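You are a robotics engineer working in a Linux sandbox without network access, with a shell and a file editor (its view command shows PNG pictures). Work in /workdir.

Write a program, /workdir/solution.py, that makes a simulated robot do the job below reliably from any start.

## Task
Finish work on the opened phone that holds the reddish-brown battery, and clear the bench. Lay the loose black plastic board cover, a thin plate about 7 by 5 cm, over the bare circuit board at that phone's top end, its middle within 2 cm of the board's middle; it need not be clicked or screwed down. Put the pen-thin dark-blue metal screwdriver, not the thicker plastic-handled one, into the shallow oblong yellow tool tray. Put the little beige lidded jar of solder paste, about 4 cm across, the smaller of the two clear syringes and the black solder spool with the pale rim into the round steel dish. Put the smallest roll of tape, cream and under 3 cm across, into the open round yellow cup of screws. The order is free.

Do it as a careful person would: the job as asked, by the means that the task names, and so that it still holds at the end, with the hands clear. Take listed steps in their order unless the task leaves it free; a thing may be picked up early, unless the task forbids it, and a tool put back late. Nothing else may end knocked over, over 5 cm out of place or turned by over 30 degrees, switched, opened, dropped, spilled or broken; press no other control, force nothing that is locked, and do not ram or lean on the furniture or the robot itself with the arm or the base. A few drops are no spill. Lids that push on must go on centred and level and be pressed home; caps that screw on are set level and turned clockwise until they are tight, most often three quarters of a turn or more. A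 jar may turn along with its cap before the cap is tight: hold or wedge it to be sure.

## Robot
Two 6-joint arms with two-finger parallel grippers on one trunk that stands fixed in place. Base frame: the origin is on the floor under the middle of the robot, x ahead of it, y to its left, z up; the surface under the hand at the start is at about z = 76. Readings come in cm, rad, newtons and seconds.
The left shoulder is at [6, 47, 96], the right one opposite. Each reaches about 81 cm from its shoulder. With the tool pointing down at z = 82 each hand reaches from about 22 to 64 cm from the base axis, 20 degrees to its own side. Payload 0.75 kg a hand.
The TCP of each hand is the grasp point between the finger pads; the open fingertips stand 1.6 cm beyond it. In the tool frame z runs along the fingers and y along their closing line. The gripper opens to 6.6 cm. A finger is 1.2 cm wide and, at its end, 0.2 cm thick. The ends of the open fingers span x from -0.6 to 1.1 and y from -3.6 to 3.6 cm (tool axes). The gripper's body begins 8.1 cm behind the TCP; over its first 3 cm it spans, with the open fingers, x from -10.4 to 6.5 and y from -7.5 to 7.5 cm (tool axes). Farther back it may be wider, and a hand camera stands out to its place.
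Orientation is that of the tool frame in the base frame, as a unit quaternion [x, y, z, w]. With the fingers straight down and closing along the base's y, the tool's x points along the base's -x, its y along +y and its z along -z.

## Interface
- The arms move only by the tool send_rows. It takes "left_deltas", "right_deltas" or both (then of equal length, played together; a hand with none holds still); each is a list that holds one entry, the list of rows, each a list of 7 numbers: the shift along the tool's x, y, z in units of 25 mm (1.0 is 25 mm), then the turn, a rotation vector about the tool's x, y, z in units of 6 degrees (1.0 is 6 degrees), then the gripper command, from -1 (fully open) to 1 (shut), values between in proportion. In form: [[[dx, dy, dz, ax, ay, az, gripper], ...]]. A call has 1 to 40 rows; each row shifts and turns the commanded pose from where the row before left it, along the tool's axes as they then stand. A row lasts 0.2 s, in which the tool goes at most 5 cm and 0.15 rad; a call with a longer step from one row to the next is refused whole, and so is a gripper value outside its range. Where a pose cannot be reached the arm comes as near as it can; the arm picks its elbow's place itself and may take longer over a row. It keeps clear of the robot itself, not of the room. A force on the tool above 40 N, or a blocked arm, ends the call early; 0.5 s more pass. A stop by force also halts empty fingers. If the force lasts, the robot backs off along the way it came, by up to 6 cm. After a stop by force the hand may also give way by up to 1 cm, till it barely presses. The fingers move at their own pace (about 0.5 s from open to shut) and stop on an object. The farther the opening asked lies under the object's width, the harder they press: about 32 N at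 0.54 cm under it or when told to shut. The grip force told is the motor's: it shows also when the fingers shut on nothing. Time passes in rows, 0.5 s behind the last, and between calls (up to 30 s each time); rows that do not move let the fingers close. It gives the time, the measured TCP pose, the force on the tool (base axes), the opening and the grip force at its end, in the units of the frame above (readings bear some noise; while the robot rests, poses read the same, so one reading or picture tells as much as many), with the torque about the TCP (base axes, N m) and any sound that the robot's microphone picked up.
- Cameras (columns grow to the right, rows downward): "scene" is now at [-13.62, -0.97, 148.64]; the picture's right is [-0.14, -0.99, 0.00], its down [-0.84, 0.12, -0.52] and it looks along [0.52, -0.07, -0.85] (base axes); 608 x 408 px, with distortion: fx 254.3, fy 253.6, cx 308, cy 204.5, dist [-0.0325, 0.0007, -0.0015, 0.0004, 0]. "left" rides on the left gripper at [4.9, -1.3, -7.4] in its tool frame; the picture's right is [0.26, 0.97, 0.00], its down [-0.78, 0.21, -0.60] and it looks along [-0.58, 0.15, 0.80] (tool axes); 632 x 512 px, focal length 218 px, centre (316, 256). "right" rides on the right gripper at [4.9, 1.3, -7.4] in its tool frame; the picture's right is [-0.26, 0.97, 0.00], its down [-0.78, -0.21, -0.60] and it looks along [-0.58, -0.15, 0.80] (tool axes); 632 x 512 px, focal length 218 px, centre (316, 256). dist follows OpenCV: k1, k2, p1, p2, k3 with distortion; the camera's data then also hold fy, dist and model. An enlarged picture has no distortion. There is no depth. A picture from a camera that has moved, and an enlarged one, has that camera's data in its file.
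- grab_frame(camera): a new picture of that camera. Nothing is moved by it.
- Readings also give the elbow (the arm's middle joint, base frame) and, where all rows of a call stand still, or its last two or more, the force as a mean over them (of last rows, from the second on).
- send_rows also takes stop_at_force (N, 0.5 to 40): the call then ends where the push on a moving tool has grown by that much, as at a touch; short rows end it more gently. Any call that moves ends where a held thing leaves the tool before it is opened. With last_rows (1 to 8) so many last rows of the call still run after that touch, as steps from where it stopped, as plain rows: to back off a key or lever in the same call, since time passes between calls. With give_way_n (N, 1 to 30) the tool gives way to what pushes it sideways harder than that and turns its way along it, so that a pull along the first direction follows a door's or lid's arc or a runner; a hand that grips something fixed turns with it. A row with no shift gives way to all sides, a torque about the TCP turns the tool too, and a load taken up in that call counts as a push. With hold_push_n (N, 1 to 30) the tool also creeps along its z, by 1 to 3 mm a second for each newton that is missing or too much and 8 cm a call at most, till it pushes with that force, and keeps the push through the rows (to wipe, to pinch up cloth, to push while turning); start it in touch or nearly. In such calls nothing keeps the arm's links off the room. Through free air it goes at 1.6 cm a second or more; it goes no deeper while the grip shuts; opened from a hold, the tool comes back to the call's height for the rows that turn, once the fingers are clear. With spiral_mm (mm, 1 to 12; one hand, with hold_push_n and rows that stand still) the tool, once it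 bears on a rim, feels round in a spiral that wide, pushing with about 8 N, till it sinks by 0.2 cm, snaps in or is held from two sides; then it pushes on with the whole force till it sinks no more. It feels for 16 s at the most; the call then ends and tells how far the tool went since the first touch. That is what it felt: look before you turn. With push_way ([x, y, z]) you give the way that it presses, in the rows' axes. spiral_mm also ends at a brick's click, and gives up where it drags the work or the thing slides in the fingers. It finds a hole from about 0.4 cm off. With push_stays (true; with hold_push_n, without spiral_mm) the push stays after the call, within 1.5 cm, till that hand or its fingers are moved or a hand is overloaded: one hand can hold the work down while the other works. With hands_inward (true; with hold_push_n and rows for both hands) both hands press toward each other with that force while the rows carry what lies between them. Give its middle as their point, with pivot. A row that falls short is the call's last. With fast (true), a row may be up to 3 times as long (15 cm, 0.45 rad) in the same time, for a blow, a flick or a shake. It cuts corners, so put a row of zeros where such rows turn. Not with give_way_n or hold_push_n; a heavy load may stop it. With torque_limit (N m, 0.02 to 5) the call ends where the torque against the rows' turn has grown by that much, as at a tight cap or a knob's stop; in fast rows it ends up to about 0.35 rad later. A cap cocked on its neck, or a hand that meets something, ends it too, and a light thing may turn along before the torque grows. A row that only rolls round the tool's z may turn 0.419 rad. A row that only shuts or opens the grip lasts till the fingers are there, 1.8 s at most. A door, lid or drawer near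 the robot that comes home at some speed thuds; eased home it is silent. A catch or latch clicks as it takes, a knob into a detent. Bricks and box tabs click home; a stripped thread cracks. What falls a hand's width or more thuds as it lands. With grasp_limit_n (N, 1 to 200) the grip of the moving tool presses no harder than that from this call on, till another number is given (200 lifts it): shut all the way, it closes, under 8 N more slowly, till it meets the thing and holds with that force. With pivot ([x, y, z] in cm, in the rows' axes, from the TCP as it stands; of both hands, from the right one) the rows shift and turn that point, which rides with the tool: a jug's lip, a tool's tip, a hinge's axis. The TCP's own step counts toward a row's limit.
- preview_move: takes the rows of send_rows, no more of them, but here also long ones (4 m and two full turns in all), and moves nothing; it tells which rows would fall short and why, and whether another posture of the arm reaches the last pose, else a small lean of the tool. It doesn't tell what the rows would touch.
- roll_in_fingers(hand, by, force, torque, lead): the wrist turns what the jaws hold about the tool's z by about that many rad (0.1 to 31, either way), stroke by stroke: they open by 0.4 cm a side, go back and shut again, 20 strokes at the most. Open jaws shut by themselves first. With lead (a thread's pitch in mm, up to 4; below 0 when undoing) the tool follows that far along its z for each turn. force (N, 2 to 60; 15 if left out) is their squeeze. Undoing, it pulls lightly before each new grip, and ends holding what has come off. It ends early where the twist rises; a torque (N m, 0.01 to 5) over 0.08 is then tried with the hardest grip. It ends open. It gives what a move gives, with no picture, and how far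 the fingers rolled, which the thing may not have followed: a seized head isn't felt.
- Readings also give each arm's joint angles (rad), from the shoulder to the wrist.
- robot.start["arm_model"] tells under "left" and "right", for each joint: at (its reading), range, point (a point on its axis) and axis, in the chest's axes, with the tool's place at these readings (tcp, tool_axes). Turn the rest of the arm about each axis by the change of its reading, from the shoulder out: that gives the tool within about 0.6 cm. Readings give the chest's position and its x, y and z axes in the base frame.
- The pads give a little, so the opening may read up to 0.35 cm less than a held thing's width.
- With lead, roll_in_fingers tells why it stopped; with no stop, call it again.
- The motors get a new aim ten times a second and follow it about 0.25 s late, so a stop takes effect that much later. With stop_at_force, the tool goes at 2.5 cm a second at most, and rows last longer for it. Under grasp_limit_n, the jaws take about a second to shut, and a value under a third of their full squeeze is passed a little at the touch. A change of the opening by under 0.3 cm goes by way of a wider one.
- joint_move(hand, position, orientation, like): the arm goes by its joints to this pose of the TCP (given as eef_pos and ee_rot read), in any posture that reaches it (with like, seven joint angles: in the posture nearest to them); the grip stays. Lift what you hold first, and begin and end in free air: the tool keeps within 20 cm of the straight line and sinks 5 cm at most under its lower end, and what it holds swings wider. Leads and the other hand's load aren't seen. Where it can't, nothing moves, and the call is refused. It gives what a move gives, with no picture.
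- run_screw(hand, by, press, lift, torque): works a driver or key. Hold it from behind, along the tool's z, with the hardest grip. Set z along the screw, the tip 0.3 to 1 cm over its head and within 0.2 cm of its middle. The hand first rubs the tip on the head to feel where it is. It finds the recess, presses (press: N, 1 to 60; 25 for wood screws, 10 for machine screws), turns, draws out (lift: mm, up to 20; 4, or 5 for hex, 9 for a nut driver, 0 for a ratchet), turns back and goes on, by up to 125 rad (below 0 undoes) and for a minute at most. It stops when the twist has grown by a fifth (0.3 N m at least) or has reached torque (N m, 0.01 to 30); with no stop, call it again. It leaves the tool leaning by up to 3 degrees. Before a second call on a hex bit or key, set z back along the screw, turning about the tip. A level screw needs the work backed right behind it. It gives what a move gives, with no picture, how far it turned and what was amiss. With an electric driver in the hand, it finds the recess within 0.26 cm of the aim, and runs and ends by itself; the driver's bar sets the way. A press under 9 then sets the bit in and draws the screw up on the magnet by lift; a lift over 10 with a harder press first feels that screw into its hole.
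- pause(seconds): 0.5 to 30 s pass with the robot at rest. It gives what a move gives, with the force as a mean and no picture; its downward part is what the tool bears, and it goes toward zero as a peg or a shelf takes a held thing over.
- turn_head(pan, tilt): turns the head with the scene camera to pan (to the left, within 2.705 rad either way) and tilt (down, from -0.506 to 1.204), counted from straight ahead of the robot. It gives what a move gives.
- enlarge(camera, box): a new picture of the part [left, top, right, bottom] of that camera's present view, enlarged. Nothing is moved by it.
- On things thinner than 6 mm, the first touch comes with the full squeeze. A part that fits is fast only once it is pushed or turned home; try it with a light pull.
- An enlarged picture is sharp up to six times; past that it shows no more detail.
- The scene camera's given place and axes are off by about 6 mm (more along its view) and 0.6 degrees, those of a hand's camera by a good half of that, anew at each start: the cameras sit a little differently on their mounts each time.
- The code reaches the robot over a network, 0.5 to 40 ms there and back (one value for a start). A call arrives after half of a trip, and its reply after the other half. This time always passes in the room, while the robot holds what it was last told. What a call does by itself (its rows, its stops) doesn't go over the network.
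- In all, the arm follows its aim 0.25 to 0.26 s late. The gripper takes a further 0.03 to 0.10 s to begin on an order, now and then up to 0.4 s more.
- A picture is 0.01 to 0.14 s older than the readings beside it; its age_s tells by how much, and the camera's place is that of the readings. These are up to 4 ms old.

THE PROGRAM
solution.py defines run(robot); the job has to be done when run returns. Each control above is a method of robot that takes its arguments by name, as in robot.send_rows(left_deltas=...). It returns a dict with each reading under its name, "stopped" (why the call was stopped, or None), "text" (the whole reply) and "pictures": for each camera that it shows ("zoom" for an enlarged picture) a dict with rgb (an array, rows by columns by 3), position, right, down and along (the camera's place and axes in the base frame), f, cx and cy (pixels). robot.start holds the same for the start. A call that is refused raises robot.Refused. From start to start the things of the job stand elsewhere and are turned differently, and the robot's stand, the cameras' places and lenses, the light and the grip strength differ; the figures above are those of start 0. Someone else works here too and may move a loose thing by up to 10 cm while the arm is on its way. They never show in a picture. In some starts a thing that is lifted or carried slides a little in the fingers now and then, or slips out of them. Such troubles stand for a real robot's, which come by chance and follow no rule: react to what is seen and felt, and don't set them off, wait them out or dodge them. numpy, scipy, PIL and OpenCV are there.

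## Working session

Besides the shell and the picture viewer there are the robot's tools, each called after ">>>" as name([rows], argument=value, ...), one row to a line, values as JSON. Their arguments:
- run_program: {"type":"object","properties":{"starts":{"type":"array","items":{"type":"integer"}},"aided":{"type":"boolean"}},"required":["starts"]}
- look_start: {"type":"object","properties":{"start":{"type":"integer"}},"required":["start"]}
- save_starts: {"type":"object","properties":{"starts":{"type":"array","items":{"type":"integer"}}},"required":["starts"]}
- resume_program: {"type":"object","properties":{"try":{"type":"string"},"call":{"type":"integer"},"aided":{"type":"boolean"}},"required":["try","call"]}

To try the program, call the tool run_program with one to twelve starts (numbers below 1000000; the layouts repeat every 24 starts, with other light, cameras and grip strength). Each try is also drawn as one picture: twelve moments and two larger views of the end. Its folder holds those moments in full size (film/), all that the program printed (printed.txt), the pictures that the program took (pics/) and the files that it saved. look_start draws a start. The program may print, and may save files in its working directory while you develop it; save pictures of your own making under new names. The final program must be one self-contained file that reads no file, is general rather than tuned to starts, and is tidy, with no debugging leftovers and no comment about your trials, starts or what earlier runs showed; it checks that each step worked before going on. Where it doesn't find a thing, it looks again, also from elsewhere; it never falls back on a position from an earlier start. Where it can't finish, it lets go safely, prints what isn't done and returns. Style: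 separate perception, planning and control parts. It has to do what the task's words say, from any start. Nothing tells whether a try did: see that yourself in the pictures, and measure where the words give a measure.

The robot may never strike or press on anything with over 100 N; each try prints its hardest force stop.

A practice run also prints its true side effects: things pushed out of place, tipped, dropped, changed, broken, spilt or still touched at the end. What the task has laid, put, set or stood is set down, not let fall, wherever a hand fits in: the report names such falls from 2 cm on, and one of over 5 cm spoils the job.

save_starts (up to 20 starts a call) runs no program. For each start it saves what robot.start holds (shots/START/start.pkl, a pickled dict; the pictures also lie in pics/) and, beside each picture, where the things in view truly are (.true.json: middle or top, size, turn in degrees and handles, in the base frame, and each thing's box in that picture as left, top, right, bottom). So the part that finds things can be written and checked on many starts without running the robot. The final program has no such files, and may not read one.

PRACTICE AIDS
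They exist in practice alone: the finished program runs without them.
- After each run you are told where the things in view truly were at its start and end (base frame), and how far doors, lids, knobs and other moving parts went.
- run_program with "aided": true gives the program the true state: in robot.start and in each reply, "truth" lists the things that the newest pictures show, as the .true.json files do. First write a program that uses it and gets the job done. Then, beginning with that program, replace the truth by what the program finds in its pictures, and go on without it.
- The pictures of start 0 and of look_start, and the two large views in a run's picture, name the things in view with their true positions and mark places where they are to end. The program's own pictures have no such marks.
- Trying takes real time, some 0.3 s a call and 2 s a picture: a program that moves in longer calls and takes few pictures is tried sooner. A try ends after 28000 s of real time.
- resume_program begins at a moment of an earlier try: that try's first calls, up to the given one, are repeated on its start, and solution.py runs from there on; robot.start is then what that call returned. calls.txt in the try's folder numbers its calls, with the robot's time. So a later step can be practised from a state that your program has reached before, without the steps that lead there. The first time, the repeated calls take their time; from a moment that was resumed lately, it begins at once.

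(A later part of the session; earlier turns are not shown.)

```bash
cd /workdir && cat src/d_kinds.py src/e_find.py
```

```text
# ======================================================================================
# Perception: what the things look like
# ======================================================================================

CHARCOAL = Colour((64, 57, 53), 0.45, 0.11)
BLACK = Colour((32, 26, 22), 0.75, 0.35)
DARK = Colour((52, 48, 44), 0.65, 0.25)
GREY = Colour((165, 148, 138), 0.45, 0.12)
STEEL = Colour((165, 152, 140), 0.55, 0.13)
CREAM = Colour((225, 200, 172), 0.42, 0.16)
WHITE = Colour((245, 230, 205), 0.35, 0.16)
BEIGE = Colour((180, 150, 115), 0.35, 0.15)
GREEN = Colour((130, 150, 118), 0.45, 0.16)
RED_BROWN = Colour((172, 106, 70), 0.3, 0.16)
DARK_BLUE = Colour((24, 46, 112), 0.5, 0.4)
YELLOW = Colour((178, 120, 45), 0.4, 0.22)
OLIVE = Colour((146, 108, 42), 0.4, 0.22)


def ring(inner, outer):
    return lambda x, y: (np.hypot(x, y) >= inner) & (np.hypot(x, y) <= outer)


def strip(back, front, right, left):
    return lambda x, y: (x >= back) & (x <= front) & (y >= right) & (y <= left)


def bars(back, front, inner, outer):
    """The area from `back` to `front` along x that lies `inner` to `outer` off the x axis."""
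    return lambda x, y: (x >= back) & (x <= front) & (np.abs(y) >= inner) & (np.abs(y) <= outer)


def border(half_length, half_width, breadth):
    return lambda x, y: np.abs(np.maximum(np.abs(x) - half_length, np.abs(y) - half_width)
                               + breadth / 2) <= breadth / 2


def circle(radius, z):
    angles = np.linspace(0, 2 * np.pi, int(24 + 8 * radius))
    return pieces_of([radius * heading(angle) + z * UP for angle in angles], 1.0)


def oblong(back, front, half_width, z, corner=0.3):
    return pieces_of([(x, y, z) for x, y in [
        (back + corner, half_width), (front - corner, half_width), (front, half_width - corner),
        (front, corner - half_width), (front - corner, -half_width), (back + corner, -half_width),
        (back, corner - half_width), (back, half_width - corner), (back + corner, half_width)]], 0.4)


def profile(*corners):
    """Both flanks of a rod, from (x, radius) corners."""
    flank = pieces_of([(x, radius, 0) for x, radius in corners], 0.2)
    return np.concatenate([flank, flank * [1, -1, 1]])


@dataclass(frozen=True, eq=False)
class Kind:
    """A kind of thing in its own frame: x along it, z up from its underside or a rod's axis."""
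    name: str
    face: float              # height of the face that shows from above
    paint: tuple             # (area, colour, weight); under 0 where the face lacks the colour
    lines: tuple             # the edges that show
    period: float = 0.0      # the least turn that leaves it the same; 0 if it is round
    radius: float = 0.0      # of a rod that lies on its side; 0 for all else
    least: float = 0.2       # the lowest score of a true sighting
    least_edges: float = 0.3   # the same for its edges alone, in a hand's view

    @cached_property
    def outline(self):
        return np.concatenate(self.lines)

    @cached_property
    def reach(self):
        return np.linalg.norm(self.outline[..., :2], axis=-1).max()

    @cached_property
    def bounds(self):
        return self.outline.min((0, 1)), self.outline.max((0, 1))

    @cached_property
    def underside(self):
        """The points on which it may rest; those of a rod lie on its axis."""
        return self.outline[:, 0] * [1, not self.radius, 0]


COVER = Kind(
    "board cover", 0.2, least=0.36, least_edges=0.33, period=np.pi,
    paint=((strip(-3.3, 3.3, -2.0, 2.0), CHARCOAL, 1), (strip(-3.3, 3.3, 2.0, 2.35), CHARCOAL, 1),
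           (strip(-3.3, 3.3, -2.35, -2.0), CHARCOAL, 1), (border(4.1, 3.1, 0.4), CHARCOAL, -0.5)),
    lines=(oblong(-3.45, 3.45, 2.47, 0.2),))
SCREWDRIVER = Kind(
    "screwdriver", 0.0, least=0.42, least_edges=0.48, period=2 * np.pi, radius=0.5,
    paint=((bars(0.9, 4.6, 0, 0.3), DARK_BLUE, 1), (bars(-2.2, 0.3, 0, 0.25), DARK_BLUE, 1),
           (bars(-2.5, 5.0, 0.8, 1.2), DARK_BLUE, -1), (bars(5.0, 5.8, 0, 0.4), DARK_BLUE, -0.5),
           (bars(-3.8, -2.8, 0, 0.4), DARK_BLUE, -0.5), (bars(-1.1, -0.8, 0, 0.4), DARK_BLUE, -0.2)),
    lines=(profile((5.3, 0), (5.0, 0.48), (3.0, 0.48), (0.9, 0.38), (0.4, 0.45), (-1.4, 0.47),
                   (-2.0, 0.25), (-2.5, 0.2), (-2.5, 0)), profile((4.82, 0), (4.8, 0.4))))
SYRINGE = Kind(
    "small syringe", 0.0, least=0.47, least_edges=0.48, period=2 * np.pi, radius=0.5,
    paint=((bars(-2.0, 0.3, 0.2, 0.4), GREY, 1), (bars(0.9, 2.3, 0, 0.35), GREY, 1),
           (bars(-1.6, 2.3, 0.7, 1.0), GREY, -1), (bars(-2.3, -1.9, 0.5, 0.75), GREY, 0.5),
           (bars(-3.3, -2.6, 0.6, 1.0), GREY, -0.5), (bars(-1.8, 0.3, 0, 0.1), WHITE, 0.5)),
    lines=(profile((3.3, 0.1), (2.8, 0.12), (2.4, 0.48), (-1.85, 0.48), (-1.9, 0.82), (-2.25, 0.82),
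                   (-2.3, 0.15), (-2.6, 0.15), (-2.65, 0.42), (-2.95, 0.35), (-3.05, 0)),))
TAPE = Kind(
    "small tape roll", 1.1, least=0.5, least_edges=0.5,
    paint=((ring(1.1, 1.32), CREAM, 1), (ring(0, 0.95), CREAM, -1), (ring(1.6, 1.9), CREAM, -0.3)),
    lines=(circle(1.33, 1.1), circle(1.08, 1.1)))
SPOOL = Kind(
    "solder spool", 2.3, least=0.4, least_edges=0.45,
    paint=((ring(1.52, 1.9), CREAM, 1), (ring(0, 1.35), BLACK, 1)),
    lines=(circle(1.95, 2.3), circle(1.48, 2.3)))
JAR = Kind(
    "solder paste jar", 2.9, least=0.3, least_edges=0.42,
    paint=((ring(0, 1.05), WHITE, 1), (ring(1.13, 1.27), GREEN, 0.5), (ring(1.37, 1.58), BEIGE, 1),
           (ring(1.9, 2.3), WHITE, -0.3)),
    lines=(circle(1.62, 2.85), circle(1.3, 2.9), circle(1.13, 2.9)))
PHONE = Kind(
    "opened phone", 0.7, least=0.3, least_edges=0.3, period=2 * np.pi,
    paint=((bars(-5.4, -3.7, 0, 2.9), RED_BROWN, 1), (bars(1.3, 2.3, 0, 2.9), RED_BROWN, 1),
           (bars(-2.9, 0.4, 0, 2.2), WHITE, 0.5), (bars(3.0, 7.6, 0, 3.2), DARK, 1),
           (bars(-7.7, -6.0, 0, 3.2), DARK, 1)),
    lines=(oblong(-8.15, 8.15, 3.75, 0.75, 0.6), oblong(-5.65, 2.45, 3.15, 0.7, 0.1)))
TRAY = Kind(
    "tool tray", 1.4, least=0.3, least_edges=0.43, period=np.pi,
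    paint=((border(5.1, 4.1, 0.45), YELLOW, 1), (border(6.2, 5.2, 0.5), YELLOW, -0.5)),
    lines=(oblong(-5.1, 5.1, 4.13, 1.4, 0.45), oblong(-4.78, 4.78, 3.78, 1.4)))
DISH = Kind(
    "steel dish", 3.5, least=0.28, least_edges=0.33,
    paint=((ring(0, 4.8), STEEL, 1), (ring(4.0, 4.8), STEEL, 1), (ring(5.3, 6.0), STEEL, -1)),
    lines=(circle(5.0, 3.5),))
CUP = Kind(
    "screw cup", 1.7, least=0.12, least_edges=0.24,
    paint=((ring(0, 3.1), OLIVE, 1), (ring(2.4, 3.1), OLIVE, 1), (ring(3.6, 4.2), OLIVE, -1)),
    lines=(circle(3.25, 3.4), circle(2.95, 0.0)))

DESTINATIONS = (PHONE, TRAY, DISH, CUP)
FLOORS = {DISH: 0.15, CUP: 0.5}   # how high the floors of the deep vessels lie


# ======================================================================================
# Perception: finding things
# ======================================================================================

@dataclass(frozen=True, eq=False)
class Thing:
    """A thing where it was seen."""
    kind: Kind
    position: np.ndarray
    yaw: float = 0.0
    pitch: float = 0.0
    roll: float = 0.0
    score: float = 0.0

    @classmethod
    def at(cls, kind, pose):
        along = pose[:3, 0]
        pitch = np.arcsin(along[2]) if kind.radius else 0.0
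        return cls(kind, pose[:3, 3], np.arctan2(along[1], along[0]), pitch)

    @cached_property
    def pose(self):
        angles = self.yaw, -self.pitch, self.roll
        return pose_of(self.position, Rotation.from_euler("ZYX", angles).as_matrix())

    @property
    def middle(self):
        """The middle of the face that shows from above."""
        return carry(self.pose, self.kind.face * UP)

    @property
    def level(self):
        """The z of its lowest point."""
        return carry(self.pose, self.kind.underside)[:, 2].min() - self.kind.radius

    def is_near(self, other, within):
        return self.kind is other.kind and np.linalg.norm(self.position - other.position) < within

    def outside(self, points):
        """How far points lie outside the thing, seen from above; under 0 within it."""
        local = ((points - self.position) @ turn(self.yaw * UP))[..., :2]
        if not self.kind.period:
            return np.linalg.norm(local, axis=-1) - self.kind.reach
        low, high = self.kind.bounds
        return np.maximum(low[:2] - local, local - high[:2]).max(-1)

    def poses(self, changes):
        """Its pose after each change: a shift of its face, and more yaw, pitch and roll."""
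        angles = (changes[:, 3:] + [self.yaw, self.pitch, self.roll]) * [1, -1, 1]
        rotations = Rotation.from_euler("ZYX", angles).as_matrix()
        return pose_of(self.middle + changes[:, :3] - self.kind.face * rotations[..., 2], rotations)

    def changed(self, change):
        return Thing(self.kind, self.poses(change[None])[0, :3, 3],
                     *(change[3:] + [self.yaw, self.pitch, self.roll]))

    def outlines(self, changes, eye):
        """Its edges, as they show from the eye, after each of the changes."""
        poses = self.poses(changes)
        if self.kind.radius:   # a rod shows its flanks from whichever side it is seen
            poses[:, :3, 1] = unit(np.cross(eye - poses[:, :3, 3], poses[:, :3, 0]))
        return carry_all(poses, self.kind.outline.reshape(-1, 3)).reshape(len(poses), -1, 2, 3)

    def laid(self, level, eye):
        """The thing, moved along the eye's line of sight till it rests on the level."""
        sight = self.middle - eye
        return replace(self, position=self.position + sight * (level - self.level) / sight[2])

    def fitted(self, views, eye, shift=(0, 0), slide=0.0, tilt=0.0):
        """The thing, set on its edges in the views, which are given by their Edges.

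        It may shift along and across itself, slide up or down the eye's line of sight, and tilt,
        each by up to the given amount.
        """
        kind, sight = self.kind, (self.middle - eye) / (self.middle - eye)[2]
        along, across = heading(self.yaw), heading(self.yaw + np.pi / 2)
        freedoms = np.eye(6)
        freedoms[:3, :3] = along, across, sight
        freedoms[4, 3] = sight @ across   # so that pitching doesn't turn it in the eye's view
        twist = min(0.1, max(shift) / 3) * bool(kind.period)
        angle = 0.25 / kind.reach
        lean = max(1.3 * angle, 0.08)

        def score(trials):
            changes = trials @ freedoms
            tilts = np.hypot(self.pitch + changes[:, 4], self.roll + changes[:, 5])
            return np.mean([edges.strength(self.outlines(changes, edges.view.position)).mean(-1)
                            for edges in views], 0) - 0.1 * tilts

        best, _ = climb(score, [*shift, slide, twist, tilt, tilt * (not kind.radius)],
                        [0.14, 0.14, 0.2, angle, lean, lean])
        return self.changed(best @ freedoms)

    def support(self, views):
        """How well (0 to 1) the views show each part of its outline that isn't masked."""
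        strengths, shown = 0, True
        for edges in views:
            pieces = self.outlines(np.zeros((1, 6)), edges.view.position)
            strengths = strengths + edges.strength(pieces)[0] / len(views)
            shown = shown & edges.view.shows(pieces[0].mean(1))
        if shown.mean() < 0.25:
            return 0.0
        parts = [part.mean() for part in np.array_split(strengths[shown], 10)]
        return np.exp(np.mean(np.log(np.add(parts, 0.02))))


class Finder:
    """Finds things by colour and edges in the first of its views; the others tell the height."""

    def __init__(self, views, gain, centre, half_size):
        self.views, self.view, self.gain = views, views[0].view, gain
        self.centre, self.half_size = centre, half_size

    def find(self, kind, floor_under, judges):
        """The sightings of that kind of thing, scored by the judging views; the best one first."""
        first, eye = self.views[:1], self.view.position
        reach = 0.3 + 0.12 * min(kind.reach, 5.0)
        level = [(rough.fitted(first, eye, (reach, reach)), rough.score)
                 for rough in self.by_colour(kind)]
        level.sort(key=lambda pair: -pair[0].support(first) * pair[1])
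        sightings = []
        for thing, likeness in level[:3]:
            if kind not in DESTINATIONS:
                thing = self.rested(self.tilted(thing), floor_under)
            sightings.append(replace(thing, score=thing.support(judges) * likeness))
        self.info = sightings
        return sorted(sightings, key=lambda thing: -thing.score)

    def tilted(self, thing):
        """The thing, tilted if its edges clearly call for that."""
        first, kind = self.views[:1], thing.kind
        tilted = thing.fitted(first, self.view.position, (0.7, 0.14) if kind.radius else (0.3, 0.3),
                              tilt=0.32 if kind is COVER else 0.56)
        return tilted if tilted.support(first) > 1.05 * thing.support(first) else thing

    def rested(self, thing, floor_under):
        """The thing on the floor under it, unless it clearly lies higher; then rather too low."""
        eye = self.view.position
        thing = thing.laid(BENCH_Z + 1.5, eye).fitted(self.views[1:], eye, slide=2.0)
        floor = floor_under(thing.position)
        thing = thing.laid(floor if thing.level < floor + 0.5 else thing.level - 0.15, eye)
        return thing.fitted(self.views[:1], eye, (0.14, 0.14))

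    def by_colour(self, kind):
        """The few places and turns at which the first view has the kind's colours."""
        grid = Grid(self.centre, self.half_size, 0.07 + 0.015 * kind.reach)
        height = BENCH_Z + kind.radius + kind.face
        rgb, seen = self.view.top_view(grid, height)
        shades = shade_and_hue(rgb)
        likeness = {colour: np.where(seen, colour.likeness(shades, self.gain), np.float32(0.4))
                    for _, colour, _ in kind.paint}
        offsets = Grid((0, 0), [kind.reach + 1.2] * 2, grid.step).all_points(0.0)
        best, yaws = np.full(grid.shape, -np.inf, np.float32), np.zeros(grid.shape)
        for yaw in np.arange(0, kind.period or 0.1, np.radians(10)):
            x, y = offsets @ heading(yaw), offsets @ heading(yaw + np.pi / 2)
            fit = 0
            for area, colour, weight in kind.paint:
                inside = area(x, y).astype(np.float32)
                part = cv2.filter2D(likeness[colour], -1, inside / inside.sum(),
                                    borderType=cv2.BORDER_CONSTANT)
                fit = fit + abs(weight) * np.log(0.03 + (part if weight > 0 else 1 - part))
            yaws[fit > best] = yaw
            best = np.maximum(best, fit)
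        best = np.exp(best / sum(abs(weight) for _, _, weight in kind.paint))
        peaks = best == cv2.dilate(best, np.ones((2 * int(1.0 / grid.step) + 1,) * 2, np.uint8))
        rows, columns = np.nonzero(peaks & (best > max(0.4, 0.7 * best.max())))
        order = np.argsort(-best[rows, columns])[:5]
        return [Thing(kind, grid.points((column, row), height - kind.face), yaws[row, column],
                      score=best[row, column]) for row, column in zip(rows[order], columns[order])]


class Survey:
    """What two calibrated views of the head camera tell of the bench."""

    def __init__(self, left, right, first=None):
        self.view, self.first = left, first or self
        base = left.position - right.position
        self.grid = Grid(BENCH_MIDDLE, BENCH_HALF, 0.06, np.arctan2(-base[0], base[1]))
        self.heights = bench_heights(left, right, self.grid)
        heights, spots = self.heights[::2, ::2], self.grid.all_points()[::2, ::2]
        known = heights > -0.6
        self.points = without_strays(
            left.slide(spots[known], BENCH_Z + np.maximum(heights[known], 0)), 0.3, 14)
        self.gain = darker_third(left.top_view(Grid(BENCH_MIDDLE, (20, 28), 0.2))) / WOOD
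        self.finder = Finder([Edges(left), Edges(right)], self.gain, BENCH_MIDDLE, BENCH_HALF)
        self.candidates, self.things = {}, {}

    def seen_height(self, points):
        """Height over the bench of what hides these points of it from the head."""
        return self.grid.sample(self.heights, points)

    def sightings(self, kind):
        """All that looks somewhat like that kind of thing, the best one first."""
        if kind not in self.candidates:
            sightings = self.finder.find(kind, self.floor_under, self.finder.views)
            self.candidates[kind] = list(filterfalse(self.is_lookalike, sightings))
        return self.candidates[kind]

    def find(self, kind):
        """The thing where it was surely seen, or None."""
        if kind not in self.things:
            sure = (thing for thing in self.sightings(kind) if thing.score >= kind.least)
            self.things[kind] = next(sure, None)
        return self.things[kind]

    def is_lookalike(self, thing):
        """Whether it lay there already when the first survey showed the true thing elsewhere."""
        true = None if self.first is self else self.first.find(thing.kind)
        if true is None or true.is_near(thing, 1.0):
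            return False
        grid = Grid(thing.position, [thing.kind.reach + 1] * 2, 0.1)
        inside = thing.outside(grid.all_points()) < 0.2
        z = thing.position[2] + thing.kind.face
        now, then = (texture(survey.view.top_view(grid, z)[0], 1.5, 8.0)[inside]
                     for survey in (self, self.first))
        return np.corrcoef(now, then)[0, 1] > 0.8

    def vessels(self):
        """The bare vessels, in whose walls and floors stereo can't be trusted."""
        return [vessel for vessel in map(self.find, FLOORS) if vessel is not None]

    def floor_of(self, vessel):
        """The z of a vessel's floor, or of what covers it."""
        if vessel.kind in FLOORS:
            return vessel.level + FLOORS[vessel.kind]
        heights = self.points[vessel.outside(self.points) < -1.0, 2]
        return np.percentile(np.append(heights, vessel.level), 75)

    def floor_under(self, point):
        for vessel in filter(None, map(self.find, (TRAY, DISH, CUP))):
            if vessel.outside(point) < -1.0:
                return self.floor_of(vessel)
        return BENCH_Z

    def points_without(self, things):
        """The stereo points above the bench whose lines of sight pass clear of the things."""
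        points = self.points[self.points[:, 2] > BENCH_Z + 0.4]
        for thing in things:
            top = carry(thing.pose, thing.kind.outline)[..., 2].max() + thing.kind.radius
            for z in np.linspace(thing.level, top, 4):
                points = points[thing.outside(self.view.slide(points, z)) > 0.5]
        return without_strays(points, 0.3, 24)
```

```bash
cd /workdir && cat src/f_hand.py src/g_model.py
```

```text
# ======================================================================================
# Perception: the hand cameras
# ======================================================================================

# What a hand camera sees of the finger on the tool's +y side when the fingers are shut:
# up its outer edge to the tip, along the tip, and back down its inner edge.
FINGER_OUTLINE = np.array([[1.23, 1.46, -0.78], [0.93, -0.03, 1.40],
                           [-0.13, 0.02, 1.58], [-1.15, 0.29, -1.31]])


def finger_outlines(gap):
    one = FINGER_OUTLINE + [0, gap / 2, 0]
    return one, one * [1, -1, 1]


def calibrate_hand_camera(views, gaps):
    """The camera's true pose in the tool frame, from where it shows the fingers at these gaps.

    The views come with the camera's given pose in the tool frame.
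    """
    edges = [Edges(view) for view in views]
    outlines = [np.concatenate([pieces_of(one, 0.08) for one in finger_outlines(gap)])
                for gap in gaps]

    def fit(shifts):
        return sum(seen.strength(outline + shifts[:, None, None]).mean(-1)
                   for seen, outline in zip(edges, outlines))

    shift, _ = climb(fit, reach=[1.1, 1.1, 1.5], step=[0.09, 0.09, 0.125])
    return shifted(views[0].pose, -shift)


def without_fingers(view, gap):
    """A hand view, given in the tool frame, with the fingers and the gripper's rail masked."""
    free = view.free.copy()
    for outline in finger_outlines(gap):
        outer, apex, kink, inner = view.project(outline)
        corners = np.array([apex + 12 * (outer - apex), apex, kink, kink + 12 * (inner - kink)])
        cv2.fillPoly(free, [np.rint(corners).astype(np.int32)], 0)
    free[int(0.85 * len(free)):] = 0
    return replace(view, free=cv2.erode(free, np.ones((7, 7), np.uint8)))


def register(view, survey, sure):
    """The hand view at its camera's true pose in the survey's frame; None if it won't match.

    `sure` tells that the pose which the view comes with is already good to some millimetres.
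    """
    above = view.position[2] - BENCH_Z
    half = np.clip(above, 10, 20)
    middle = view.position + 0.7 * half * view.pose[:3, 2]
    fine = max(0.055, above / 260)
    passes = [(1.5 * fine, 9, 14, (6, 3, 1.5)), (fine, 4, 11, (1.5, 0.8, 0.5))]
    if not sure:
        passes.insert(0, (2.5 * fine, 24, 12, (30, 15, 8, 4, 2)))
    spread = np.array([1.0, 1.0, 1.0, 0.06, 0.06, 0.06])
    for step, reach, stride, scales in passes:
        grid = Grid(middle, (half + reach * step,) * 2, step)
        here, there = match_patches(survey.view, view, grid, 10, reach, stride, 0.5)
        heights = survey.seen_height(here)
        keep = heights < 2.5
        if keep.sum() < 20:
            return None
        bare = heights[keep] < 0.2
        points = survey.view.slide(here[keep], BENCH_Z + np.where(bare, 0, heights[keep]))
        pixels, trust = view.project(there[keep]), np.where(bare, 1, 0.4)[:, None]

        def misfit(error):
            return trust * (view.nudged(error).project(points) - pixels)

        error = robust_fit(misfit, spread, scales)
        agreeing = np.sum(np.linalg.norm(misfit(error), axis=1) < 0.8)
        view = view.nudged(error)
    register.info = (int(keep.sum()), int(bare.sum()), int(agreeing))
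    return view if agreeing >= max(20, 0.3 * keep.sum()) else None


class Glance:
    """What a hand view at its true pose tells."""

    def __init__(self, view):
        self.view, self.edges = view, Edges(view)

    def confirm(self, thing):
        """The thing set on its edges, if it still shows near that place; else None."""
        seen = thing.fitted([self.edges], self.view.position, (0.56, 0.56))
        seen = replace(seen, score=seen.support([self.edges]))
        return seen if seen.score >= thing.kind.least_edges else None

    def sightings(self, kind, survey):
        """All that looks somewhat like that kind of thing; the survey's views tell its height."""
        centre = self.view.position + 8 * self.view.pose[:3, 2]
        grid = Grid(centre, (14, 14), 0.2)
        (own, seen), (surveyed, covered) = self.view.top_view(grid), survey.view.top_view(grid)
        both = seen & covered
        gain = survey.gain * darker_third((own, both)) / darker_third((surveyed, both))
        finder = Finder([self.edges, *survey.finder.views], gain, centre, (18, 18))
        return list(filterfalse(survey.is_lookalike,
                                finder.find(kind, survey.floor_under, [self.edges])))


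# ======================================================================================
# Planning: the arms and the space round them
# ======================================================================================

FINGER_TIP = 1.55       # how far the finger tips stand beyond the TCP
PAD_MIDDLE = 0.35       # the tool x of the middle of the pads
WIDEST_GAP = 6.6
# Balls (x, y, z, radius) in the tool frame that cover the hand behind its fingers.
HAND_BALLS = np.array(
    [[0, y, -9.7, 2.0] for y in (-6, -3, 0, 3, 6)] + [[4.9, y, -8.0, 2.0] for y in (-1.3, 1.3)]
    + [[-4, 0, -11, 3.0], [-8, 1.2, -11, 2.9], [-8, -1.2, -11, 2.9], [3, 0, -11.5, 3.0],
       [0, 0, -15, 3.8], [0, 0, -20, 3.8]])
# The robot's own base plate: its front edge and its top.
PLATE_FRONT, PLATE_TOP = 18.5, 83.5


def finger_points(gap):
    """Points on the skin of both fingers, in the tool frame."""
    back = np.array([0, 0.4, 0.8, 1.3, 1.8, 2.4, 3.0, 3.7, 4.4, 5.2])
    sides, faces = (-0.15 - 0.4 * back, 0.95 + 0.25 * back), (0 * back, 0.2 + 0.33 * back)
    lines = [(x, y) for x in sides for y in faces] + [(np.mean(sides, 0), faces[1])]
    one = np.concatenate([np.column_stack([x, gap / 2 + y, FINGER_TIP - back]) for x, y in lines])
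    return np.concatenate([one, one * [1, -1, 1]])


def finger_tips(gap):
    points = finger_points(gap)
    return points[points[:, 2] == FINGER_TIP]


def angle_about(axis, start, end):
    """The turn about the axis that brings `start` over `end`."""
    start, end = (np.cross(axis, vector) for vector in (start, end))
    return np.arctan2(np.cross(start, end) @ axis, np.sum(start * end, -1))


def rotated(rotations, vectors):
    return np.einsum("...ij,...j->...i", rotations, vectors)


class ArmModel:
    """Kinematics of an arm with a shoulder, an elbow and a ball wrist, for stacks of poses."""

    def __init__(self, model, chest):
        limits = np.array(model["range"])
        self.real = limits[:, 1] > limits[:, 0]
        self.limits, self.at = limits[self.real], np.array(model["at"])[self.real]
        self.axes = unit(np.array(model["axis"])[self.real] @ chest[:3, :3].T)
        _, self.shoulder, elbow, _, wrist, _ = carry(chest, np.array(model["point"])[self.real])
        self.upper, self.fore = elbow - self.shoulder, wrist - elbow
        self.tool = Rotation.from_matrix(chest[:3, :3] @ np.transpose(model["tool_axes"])).as_matrix()
        self.hand = self.tool.T @ (carry(chest, model["tcp"]) - wrist)
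        self.lengths = np.linalg.norm([self.upper, self.fore], axis=1)

    def corrected(self, error):
        """The model with its joints' zeros off by error[:6] and its shoulder by error[6:]."""
        model = copy(self)
        model.at, model.shoulder = self.at - error[:6], self.shoulder + error[6:]
        return model

    def fitted(self, joints, poses):
        """The model, corrected so that it gives the tool's true poses at these joint readings."""
        trust = 1 / np.minimum(0.03 * np.arange(len(poses), 0, -1), 0.15)[:, None]
        spread = np.repeat([0.04, 0.5], [6, 3])

        def misfit(error):
            fits = self.corrected(error * spread).forward(joints)[0]
            twists = turn_vector(fits[:, :3, :3] @ poses[:, :3, :3].transpose(0, 2, 1))
            gaps = np.hstack([fits[:, :3, 3] - poses[:, :3, 3], 15 * twists])
            return np.concatenate([(trust * gaps).ravel(), error])

        return self.corrected(spread * least_squares(misfit, np.zeros(9)).x)

    def forward(self, joints):
        """Tool poses, elbows and wrists."""
        rotation, places = np.eye(3), [self.shoulder]
        for axis, angles, link in zip(self.axes, (joints - self.at).T,
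                                      (None, self.upper, self.fore, None, None, None)):
            rotation = rotation @ turns(axis, angles)
            if link is not None:
                places.append(places[-1] + rotation @ link)
        rotation = rotation @ self.tool
        return pose_of(places[2] + rotation @ self.hand, rotation), places[1], places[2]

    def inverse(self, poses):
        """Joint angles, with the elbow and the wrist bent as at the start, and the reach to spare."""
        axes, rotations = self.axes, poses[..., :3, :3]
        wrists = poses[..., :3, 3] - rotations @ self.hand - self.shoulder
        spans = np.linalg.norm(wrists, axis=-1)
        cosines = (spans ** 2 - np.sum(self.lengths ** 2)) / (2 * np.prod(self.lengths))
        bent = angle_about(axes[2], self.upper, self.fore)
        swing = angle_about(axes[0], self.upper + self.fore, wrists)
        elbow = np.sign(bent) * np.arccos(np.clip(cosines, -1, 1)) - bent
        lift = angle_about(axes[1], self.upper + turns(axes[2], elbow) @ self.fore,
                           rotated(turns(axes[0], -swing), wrists))
        rest = (turns(axes[2], -elbow) @ turns(axes[1], -lift) @ turns(axes[0], -swing)
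                @ rotations @ self.tool.T)
        bent, aims = angle_about(axes[4], axes[3], axes[5]), rest @ axes[5]
        bend = np.sign(bent) * np.arccos(np.clip(aims @ axes[3], -1, 1)) - bent
        twist = angle_about(axes[3], turns(axes[4], bend) @ axes[5], aims)
        roll = angle_about(axes[5], axes[4], turns(axes[4], -bend) @ turns(axes[3], -twist) @ rest @ axes[4])
        joints = wrapped(self.at + np.stack([swing, lift, elbow, twist, bend, roll], -1))
        return joints, self.lengths.sum() - spans

    def play(self, joints):
        """How far the joints are from their stops and from a straight wrist."""
        stops = np.minimum(joints - self.limits[:, 0], self.limits[:, 1] - joints)
        return np.minimum(np.delete(stops, 2, -1).min(-1), np.abs(joints[..., 4]) - 0.25)

    def balls(self, joints):
        """Centres and radii of balls that cover the arm, whose elbow sits in a wide, cranked fork."""
        _, elbows, wrists = self.forward(joints)
        upper, fore = elbows - self.shoulder, wrists - elbows
        across = unit(np.cross(upper, fore))
        crank = 5.9 * unit(np.cross(upper, across)) - 1.2 * unit(upper)
        balls = [(self.shoulder + part * (upper + crank), 2.5) for part in (0.6, 0.73, 0.86)]
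        balls += [(elbows + part * crank + side * across, 2.3)
                  for part in (0.1, 0.55, 1.0) for side in (-4.4, 0, 4.4)]
        balls += [(elbows + index / 8 * fore, radius)
                  for index, radius in enumerate((4.3, 3.2, 2.5, 2.5, 2.5, 2.8, 3.3, 3.3))]
        centres, radii = zip(*balls)
        return np.stack(centres, 1), np.array(radii)


class Space:
    """Distances to obstacles within a box: to points that hang, and to those that stand on its floor."""

    def __init__(self, low, high, step, standing, hanging=np.zeros((0, 3))):
        self.low, self.step = np.asarray(low, float), step
        shape = np.ceil((high - self.low) / step).astype(int) + 1

        def filled(points):
            cells = np.rint((points - self.low) / step).astype(int)
            cells[:, 2] = np.minimum(cells[:, 2], shape[2] - 1)
            volume = np.zeros(shape, bool)
            volume[tuple(cells[np.all((cells >= 0) & (cells < shape), 1)].T)] = True
            return volume

        taken = np.logical_or.accumulate(filled(standing)[..., ::-1], 2)[..., ::-1] | filled(hanging)
        self.distances = (ndimage.distance_transform_edt(~taken, step).astype(np.float32)
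                          if taken.any() else np.full(shape, 99, np.float32))

    def distance(self, points):
        cells = np.moveaxis((points - self.low) / self.step, -1, 0)
        return ndimage.map_coordinates(self.distances, cells, order=1, mode="nearest")

    def clearance(self, poses, points):
        """How near the points come to an obstacle under each of the poses."""
        parts = np.array_split(poses, len(poses) // 2000 + 1)
        return np.concatenate([self.distance(carry_all(part, points)).min(1) for part in parts])


def room_space(room, clutter):
    """The space of the room's points, the bench with its clutter and the robot's base plate."""
    floor = Grid((38, 0), (38, 62), 0.8).all_points().reshape(-1, 3)
    floor[floor[:, 0] < PLATE_FRONT, 2] = PLATE_TOP
    room = room[(room[:, 0] > PLATE_FRONT + 2) & (room[:, 2] > BENCH_Z + 6)]
    high = room[room[:, 2] > BENCH_Z + 24][::3]
    hanging = np.concatenate([high + drop * UP for drop in range(-4, 5)])
    standing = np.concatenate([floor, clutter, room[room[:, 2] <= BENCH_Z + 24]])
    return Space((0, -62, BENCH_Z), (76, 62, BENCH_Z + 64), 1.0, standing, hanging)


def near_space(centre, level, points):
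    """The fine space round a place, of all that stands above its level."""
    return Space((*(centre[:2] - 9), level), (*(centre[:2] + 9), level + 7), 0.15,
                 points[points[:, 2] > level + 0.3])
```

```bash
cd /workdir && cat src/h_plan.py
```

```text
# ======================================================================================
# Planning: grasps, resting places and ways
# ======================================================================================

@dataclass(frozen=True)
class Grip:
    """How a kind of thing is held: across its y, at a spot that the tips reach past by `depth`."""
    width: float
    spot: tuple
    depth: float
    force: float
    tilts: tuple = (0, 10, 20, 27, 33, 39)   # of the hand as it grips, in degrees
    leans: tuple = (0,)                      # of the thing as it is let go

    @property
    def opening(self):
        return min(self.width + 1.5, WIDEST_GAP)

    @property
    def release(self):
        return self.width + 0.55

    def fits(self, gap):
        return self.width - 0.5 < gap < self.width + 0.4


GRIPS = {
    COVER: Grip(5.0, (0, 0, 0.1), 0.2, 12, tilts=(0, 10)),
    SCREWDRIVER: Grip(0.9, (1.5, 0, 0), 0.33, 15, tilts=(0, 10, 20, 30)),
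    SYRINGE: Grip(0.95, (0.2, 0, 0), 0.33, 12, tilts=(0, 10, 20, 30)),
    TAPE: Grip(2.66, (0, 0, 0.85), 0.4, 10, tilts=(0, 15, 27, 39), leans=(0, 6, 12, 18, 24)),
    SPOOL: Grip(4.05, (0, 0, 2.1), 0.65, 15),
    JAR: Grip(3.4, (0, 0, 2.4), 0.6, 15),
}
BOARD_MIDDLE = np.array([5.1, 0.0, 0.7])   # in the phone's frame
OVER_RIM = 0.5     # how far over the board the cover is let go, so that the tips clear the rim
HOVER = 5.0        # how far over a thing the hand stops to look
CARRY_GAP = 1.3    # how far over all below a thing is carried


def strain(spare, least, ample):
    """The cost of having so little to spare: none from `ample` on, 1 at `least`, endless below."""
    return np.where(spare < least, np.inf, np.clip((ample - spare) / (ample - least), 0, 1) ** 2)


def both_ways(degrees):
    return np.radians(np.union1d(degrees, np.negative(degrees)))


def grasps(kind):
    """Tool poses in the thing's frame, each with its cost."""
    grip = GRIPS[kind]
    for tilt in both_ways(grip.tilts):
        for flip in (0, np.pi) if kind.period else (0,):
            rotation = turn(flip * UP) @ turn([0, tilt, 0]) @ DOWN
            pads = rotation @ [PAD_MIDDLE, 0, FINGER_TIP - grip.depth]
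            yield pose_of(grip.spot - pads, rotation), (tilt / np.radians(1.5 * max(grip.tilts))) ** 2


def skin(kind):
    """Points on the thing's skin, in its frame."""
    points = kind.outline[:, 0]
    if kind is SCREWDRIVER:
        points = np.concatenate([points, pieces_of([(-5.4, 0, 0), (-2.5, 0, 0)])[:, 0]])
    if kind.radius:
        return np.concatenate([points[::2], points[1::2, [0, 2, 1]]])
    return np.concatenate([points, points * [1, 1, 0]])


def body(thing):
    """Points all through a thing."""
    shells = [skin(thing.kind) * [part, part, 1] for part in np.linspace(0.3, 1, 8)]
    return carry(thing.pose, np.concatenate(shells))


def walls(vessel):
    """Points close together on the rim and the wall of a vessel."""
    lines = vessel.kind.outline
    if vessel.kind in FLOORS:
        radius, _, height = vessel.kind.bounds[1]
        lines = np.concatenate([circle(radius - 0.1 - (0.3 + 0.05 * radius) * (1 - part), part * height)
                                for part in np.linspace(0.25, 1, 4)] + [circle(radius, height)])
    return carry(vessel.pose, np.linspace(lines[:, 0], lines[:, 1], 5).reshape(-1, 3))


def tops_near(points, spots, radius):
    """For each spot, the z of the highest of the points that lie within the radius from above."""
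    grid = Grid(BENCH_MIDDLE, np.add(BENCH_HALF, 8), radius / 4)
    columns, rows = np.clip(np.rint(grid.cells(points)), 0, np.array(grid.shape[::-1]) - 1).T
    tops = np.full(grid.shape, BENCH_Z)
    np.maximum.at(tops, (rows.astype(int), columns.astype(int)), points[:, 2])
    return grid.sample(cv2.dilate(tops, cv2.getStructuringElement(cv2.MORPH_ELLIPSE, (9, 9))), spots)


def park_pose(arm):
    """Where a hand waits: beside the trunk, out of the head's view of the bench."""
    side = np.sign(arm.model.shoulder[1])
    return pose_of((3, 26 * side, 104), turn(-1.7 * side * UP) @ DOWN)


def joint_way(model, poses):
    """Joint angles that lead evenly through the poses."""
    stops = model.inverse(np.array(poses))[0]
    return np.concatenate([np.linspace(here, there, int(np.abs(there - here).max() / 0.03) + 2)
                           for here, there in zip(stops[:-1], stops[1:])])


@dataclass(frozen=True)
class Places:
    """Poses that a thing has or may be given, their costs, and what is round them."""
    poses: np.ndarray
    costs: np.ndarray
    space: Space
    level: float   # the lowest z for the finger tips

    def varied(self, changes, costs):
        """The places, with each pose changed in each of the ways, given in its own frame."""
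        return replace(self, poses=(self.poses[:, None] @ changes).reshape(-1, 4, 4),
                       costs=np.add.outer(self.costs, costs).ravel())

    def spun(self, kind):
        """The places, with each pose turned in all ways that leave the thing as it is."""
        if kind.radius:
            angles = both_ways([0, 10, 20])
            return self.varied(pose_of(np.zeros(3), turns([1, 0, 0], angles)), 2.5 * angles ** 2)
        angles = np.arange(0, 2 * np.pi, kind.period or np.radians(12))
        return self.varied(pose_of(np.zeros(3), turns(UP, angles)), 0 * angles)

    def lifted(self, kind):
        """The places, with the thing also a little over the floor, and leaning."""
        drops, leans = np.array([0, 0.6, 1.0, 1.4, 1.75, 2.3]), both_ways(GRIPS[kind].leans)
        drops, leans = np.transpose([(drop, lean) for drop, lean in product(drops, leans)
                                     if drop >= kind.reach * abs(np.sin(lean))])
        return self.varied(pose_of(np.outer(drops, UP), turns([0, 1, 0], leans)),
                           0.2 * drops ** 2 + (drops > 2) + 1.5 * leans ** 2)

    def gripped(self, grasp, gap, shunned):
        """The costs, with those of the fingers' nearness to things and of shunned tool poses."""
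        tools, points = self.poses @ grasp, finger_points(gap)
        clearances = self.space.clearance(tools, points[::7])
        hopeful = clearances > 0.12
        clearances[hopeful] = self.space.clearance(tools[hopeful], points)
        tips = carry_all(tools, finger_tips(gap))[..., 2].min(1)
        costs = (self.costs + 2 * strain(clearances, 0.12, 0.6)
                 + 0.3 * strain(tips - self.level, -0.1, 0.1))
        for gaps in (inverse(tool) @ tools for tool in shunned):
            costs += ((np.linalg.norm(gaps[:, :3, 3], axis=1) < 1.5)
                      & (np.linalg.norm(turn_vector(gaps[:, :3, :3]), axis=1) < 0.4))
        return costs


@dataclass(frozen=True)
class Choice:
    """A pose of the tool, the thing's pose that goes with it, and what they cost."""
    tool: np.ndarray
    thing: np.ndarray
    cost: float


@dataclass(frozen=True)
class Plan:
    """Which arm brings a thing to its target, and how it picks it up and puts it down."""
    arm: object
    thing: Thing
    target: Thing
    pick: Choice
    put: Choice


class Planner:
    """Chooses hands, grasps, resting places and ways for the bench as a survey shows it."""

    def __init__(self, survey, room):
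        self.survey = survey
        self.vessels = survey.vessels()
        self.tray = survey.find(TRAY)
        self.space = room_space(room, self.obstacles())

    def obstacles(self, *taken_away):
        rims = [walls(vessel) for vessel in self.vessels + [self.tray] if vessel is not None]
        return np.concatenate([self.survey.points_without([*self.vessels, *taken_away])] + rims)

    def posture_cost(self, model, joints):
        """The cost of the arm's and the hand's nearness to the room, and of joints near a stop."""
        centres, radii = model.balls(joints)
        hand = carry_all(model.forward(joints)[0], HAND_BALLS[:, :3])
        return (3 * strain((self.space.distance(centres) - radii).min(1), 0.8, 3.5)
                + 2 * strain((self.space.distance(hand) - HAND_BALLS[:, 3]).min(1), 0.6, 3.0)
                + strain(model.play(joints), 0.1, 0.45))

    def reach_cost(self, model, tools):
        """The cost of having the tool at each of the poses, and the joint angles for it."""
        joints, spare = model.inverse(tools)
        cost = self.posture_cost(model, joints) + 2 * strain(spare, 0.7, 5.0)
        return cost + 0.01 * joints[:, 5] ** 2, joints

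    def best_of(self, model, poses, grasp, costs, count=6):
        """The cheapest few of a thing's poses for an arm, each with another roll of the wrist."""
        order = np.argsort(costs)[:6000]
        order = order[np.isfinite(costs[order])]
        if not len(order):
            return []
        poses, tools = poses[order], poses[order] @ grasp
        low, joints = self.reach_cost(model, tools)
        high, _ = self.reach_cost(model, shifted(tools, HOVER * UP))
        totals = costs[order] + 0.7 * low + 0.3 * high
        ranks = np.argsort(totals)
        _, firsts = np.unique(np.rint(joints[ranks, 5] / 0.5), return_index=True)
        return [Choice(tools[index], poses[index], totals[index])
                for index in ranks[np.sort(firsts)[:count]] if np.isfinite(totals[index])]

    def over_board(self, phone):
        """Places for the cover; it shuns the side on which something lies against the phone."""
        offsets = np.linspace(-0.5, 0.5, 11)
        middles = BOARD_MIDDLE + OVER_RIM * UP + np.outer(offsets, [0, 1, 0])
        poses = phone.pose @ pose_of(middles, turn(np.pi / 2 * UP))
        beside = self.obstacles(phone)
        beside = beside[beside[:, 2] > phone.level + BOARD_MIDDLE[2]] + OVER_RIM * UP
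        space = near_space(poses[0, :3, 3], phone.level, beside)
        clearances = space.clearance(poses, skin(COVER))
        costs = 3 * strain(clearances, 0.0, 2.0) + 0.5 * offsets ** 2
        return Places(poses, costs, space, phone.level)

    def inside(self, kind, vessel, contents):
        """Places on the floor of a vessel, clear of its wall and of its contents."""
        points = [self.survey.points_without(self.vessels + [vessel]), walls(vessel)]
        points += [body(thing) for thing in contents]
        if vessel.kind in FLOORS:
            rim = vessel.level + vessel.kind.bounds[1][2]
            around = Grid(vessel.position, (7, 7), 0.12).all_points(rim)
            points.append(around[np.abs(vessel.outside(around) - 0.8) < 0.8])
        level = self.survey.floor_of(vessel)
        step, spin = {TRAY: (0.15, 0.04), DISH: (0.3, 0.2), CUP: (0.5, 0.2)}[vessel.kind]
        space = near_space(vessel.position, level - 0.2, np.concatenate(points))
        spots = Grid(vessel.position, [vessel.kind.reach] * 2, step).all_points(level + kind.radius)
        spots = spots[vessel.outside(spots) < -0.8 * min(kind.reach, 4 if step < 0.2 else 2.5)]
        yaws = np.arange(0, kind.period or 0.1, spin)
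        poses = pose_of(spots[:, None], turns(UP, yaws)).reshape(-1, 4, 4)
        clearances = space.distance(carry_all(poses, skin(kind)))
        squeezed = 5 + 20 * np.mean(clearances < 0.1, 1)   # if there is no free place
        costs = np.minimum(2 * strain(clearances.min(1), 0.1, 0.55), squeezed)
        best = np.argsort(costs)[:3000]
        return Places(poses[best], costs[best], space, level)

    @staticmethod
    def crowding(kind, places, dish, ample):
        """The cost of leaving no round of an ample radius free on the dish's floor."""
        floor = Grid(dish.position, (3, 3), 0.3).all_points(places.level + 0.5).reshape(-1, 3)
        floor = floor[dish.outside(floor) < -1.5]
        free = places.space.distance(floor)
        left = [np.minimum(free, Thing.at(kind, pose).outside(floor)).max() for pose in places.poses]
        return 6 * np.maximum(ample - np.array(left), 0) ** 2

    def resting_places(self, kind, target, contents):
        """The places in which the thing may be let go at its target."""
        if target.kind is PHONE:
            return self.over_board(target).spun(kind)
        places = self.inside(kind, target, contents)
        costs = places.costs
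        if kind is SPOOL:   # the loose end of its wire needs room to the wall
            costs = costs + 0.3 * np.sum((places.poses[:, :3, 3] - target.position) ** 2, 1)
        if target.kind is DISH and len(contents) < 2:
            costs = costs + self.crowding(kind, places, target, 2.8 if contents else 3.4)
        best = np.argsort(costs)[:1200 if kind.period else 300]
        places = replace(places, poses=places.poses[best], costs=costs[best]).spun(kind)
        # The fingers fit only part of the way into the cup.
        return places.lifted(kind) if target.kind is CUP else places

    def plan(self, arms, thing, target, contents, shunned):
        """The best plan for the thing; tool poses like the shunned ones cost more."""
        kind, grip, options = thing.kind, GRIPS[thing.kind], []
        space = near_space(thing.position, thing.level, self.obstacles(thing))
        level = thing.level - 1.0 if kind is COVER else thing.level
        starts = Places(thing.pose[None], np.zeros(1), space, level).spun(kind)
        ends = self.resting_places(kind, target, contents)
        for grasp, grasp_cost in grasps(kind):
            costs = grasp_cost + starts.gripped(grasp, grip.opening, shunned)
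            picks = [self.best_of(arm.model, starts.poses, grasp, costs) for arm in arms]
            costs = ends.gripped(grasp, grip.release, shunned) if any(picks) else None
            for arm, own_picks in zip(arms, picks):
                puts = self.best_of(arm.model, ends.poses, grasp, costs) if own_picks else []
                options += [Plan(arm, thing, target, *pair) for pair in product(own_picks, puts)]
        options.sort(key=lambda plan: plan.pick.cost + plan.put.cost
                     + 0.15 * pose_gap(plan.pick.tool, plan.put.tool)[1] ** 2)
        for plan in options[:40]:
            hold = inverse(plan.pick.tool) @ plan.pick.thing
            if self.carry_way(plan, plan.pick.tool, hold)[1]:
                return plan
        raise Trouble(f"no hand can bring the {kind.name} to the {target.kind.name}")

    def carry_way(self, plan, start, hold):
        """Tool poses that lift a held thing just over all on its way and bring it over its place.

        `hold` is the thing's pose in the tool frame. Also tells whether the way is quite clear.
        """
        kind, obstacles = plan.thing.kind, self.obstacles(plan.thing)
        load = np.concatenate([carry(hold, skin(kind)), finger_tips(GRIPS[kind].width)])
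        way = line_of(start, plan.put.thing @ inverse(hold))
        swept = carry_all(way, load)
        needs = (tops_near(obstacles, swept, 1.6) + CARRY_GAP - swept[..., 2]).max(1)
        needs = np.maximum.accumulate(np.maximum(needs, 2.0))
        rows = np.arange(len(way))   # the way climbs early, on a ramp
        lifts = (needs - 0.6 * np.abs(rows - rows[:, None] - 2)).max(1)
        lifts = np.maximum(lifts, needs)
        ways = []
        for extra in (0, 1.5, 3, 6):
            raised = shifted(way, np.outer(lifts + extra, UP))
            poses = np.concatenate([line_of(start, raised[0]), raised[1:]])
            costs, joints = self.reach_cost(plan.arm.model, poses)
            faults = np.isinf(costs[2:]).sum() + 99 * (np.abs(np.diff(joints, axis=0)).max() > 0.5)
            ways.append((faults, poses, not faults))
        return min(ways, key=lambda way: way[0])[1:]

    def free_way(self, model, start, end):
        """The clearest way for an empty hand, as tool poses, and whether it is quite clear."""
        lower = min(start, end, key=lambda pose: pose[2, 3])
        detours = [[pose_of((PLATE_FRONT + 10, y, BENCH_Z + 16), lower[:3, :3])]
                   for y in (-10, 0, 10)]
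        ways = []
        for rise, detour in product((2, 5, 10, 15), [[], *detours]):
            first, last = (shifted(pose, rise * UP * (pose[2, 3] < BENCH_Z + 20))
                           for pose in (start, end))
            joints = joint_way(model, [start, first, *detour, last, end])
            poses = model.forward(joints)[0]
            fingers = self.space.clearance(poses, finger_points(WIDEST_GAP)[::5])
            costs = self.posture_cost(model, joints) + strain(fingers, 1.0, 5.0)
            for stop in (start, end):
                costs[np.linalg.norm(poses[:, :3, 3] - stop[:3, 3], axis=1) < 2] = 0
            blocked = np.isinf(costs)
            cost = 10 * blocked.sum() + costs[~blocked].max() + 0.003 * len(poses)
            ways.append((cost, poses, not blocked.any()))
        return min(ways, key=lambda way: way[0])[1:]
```

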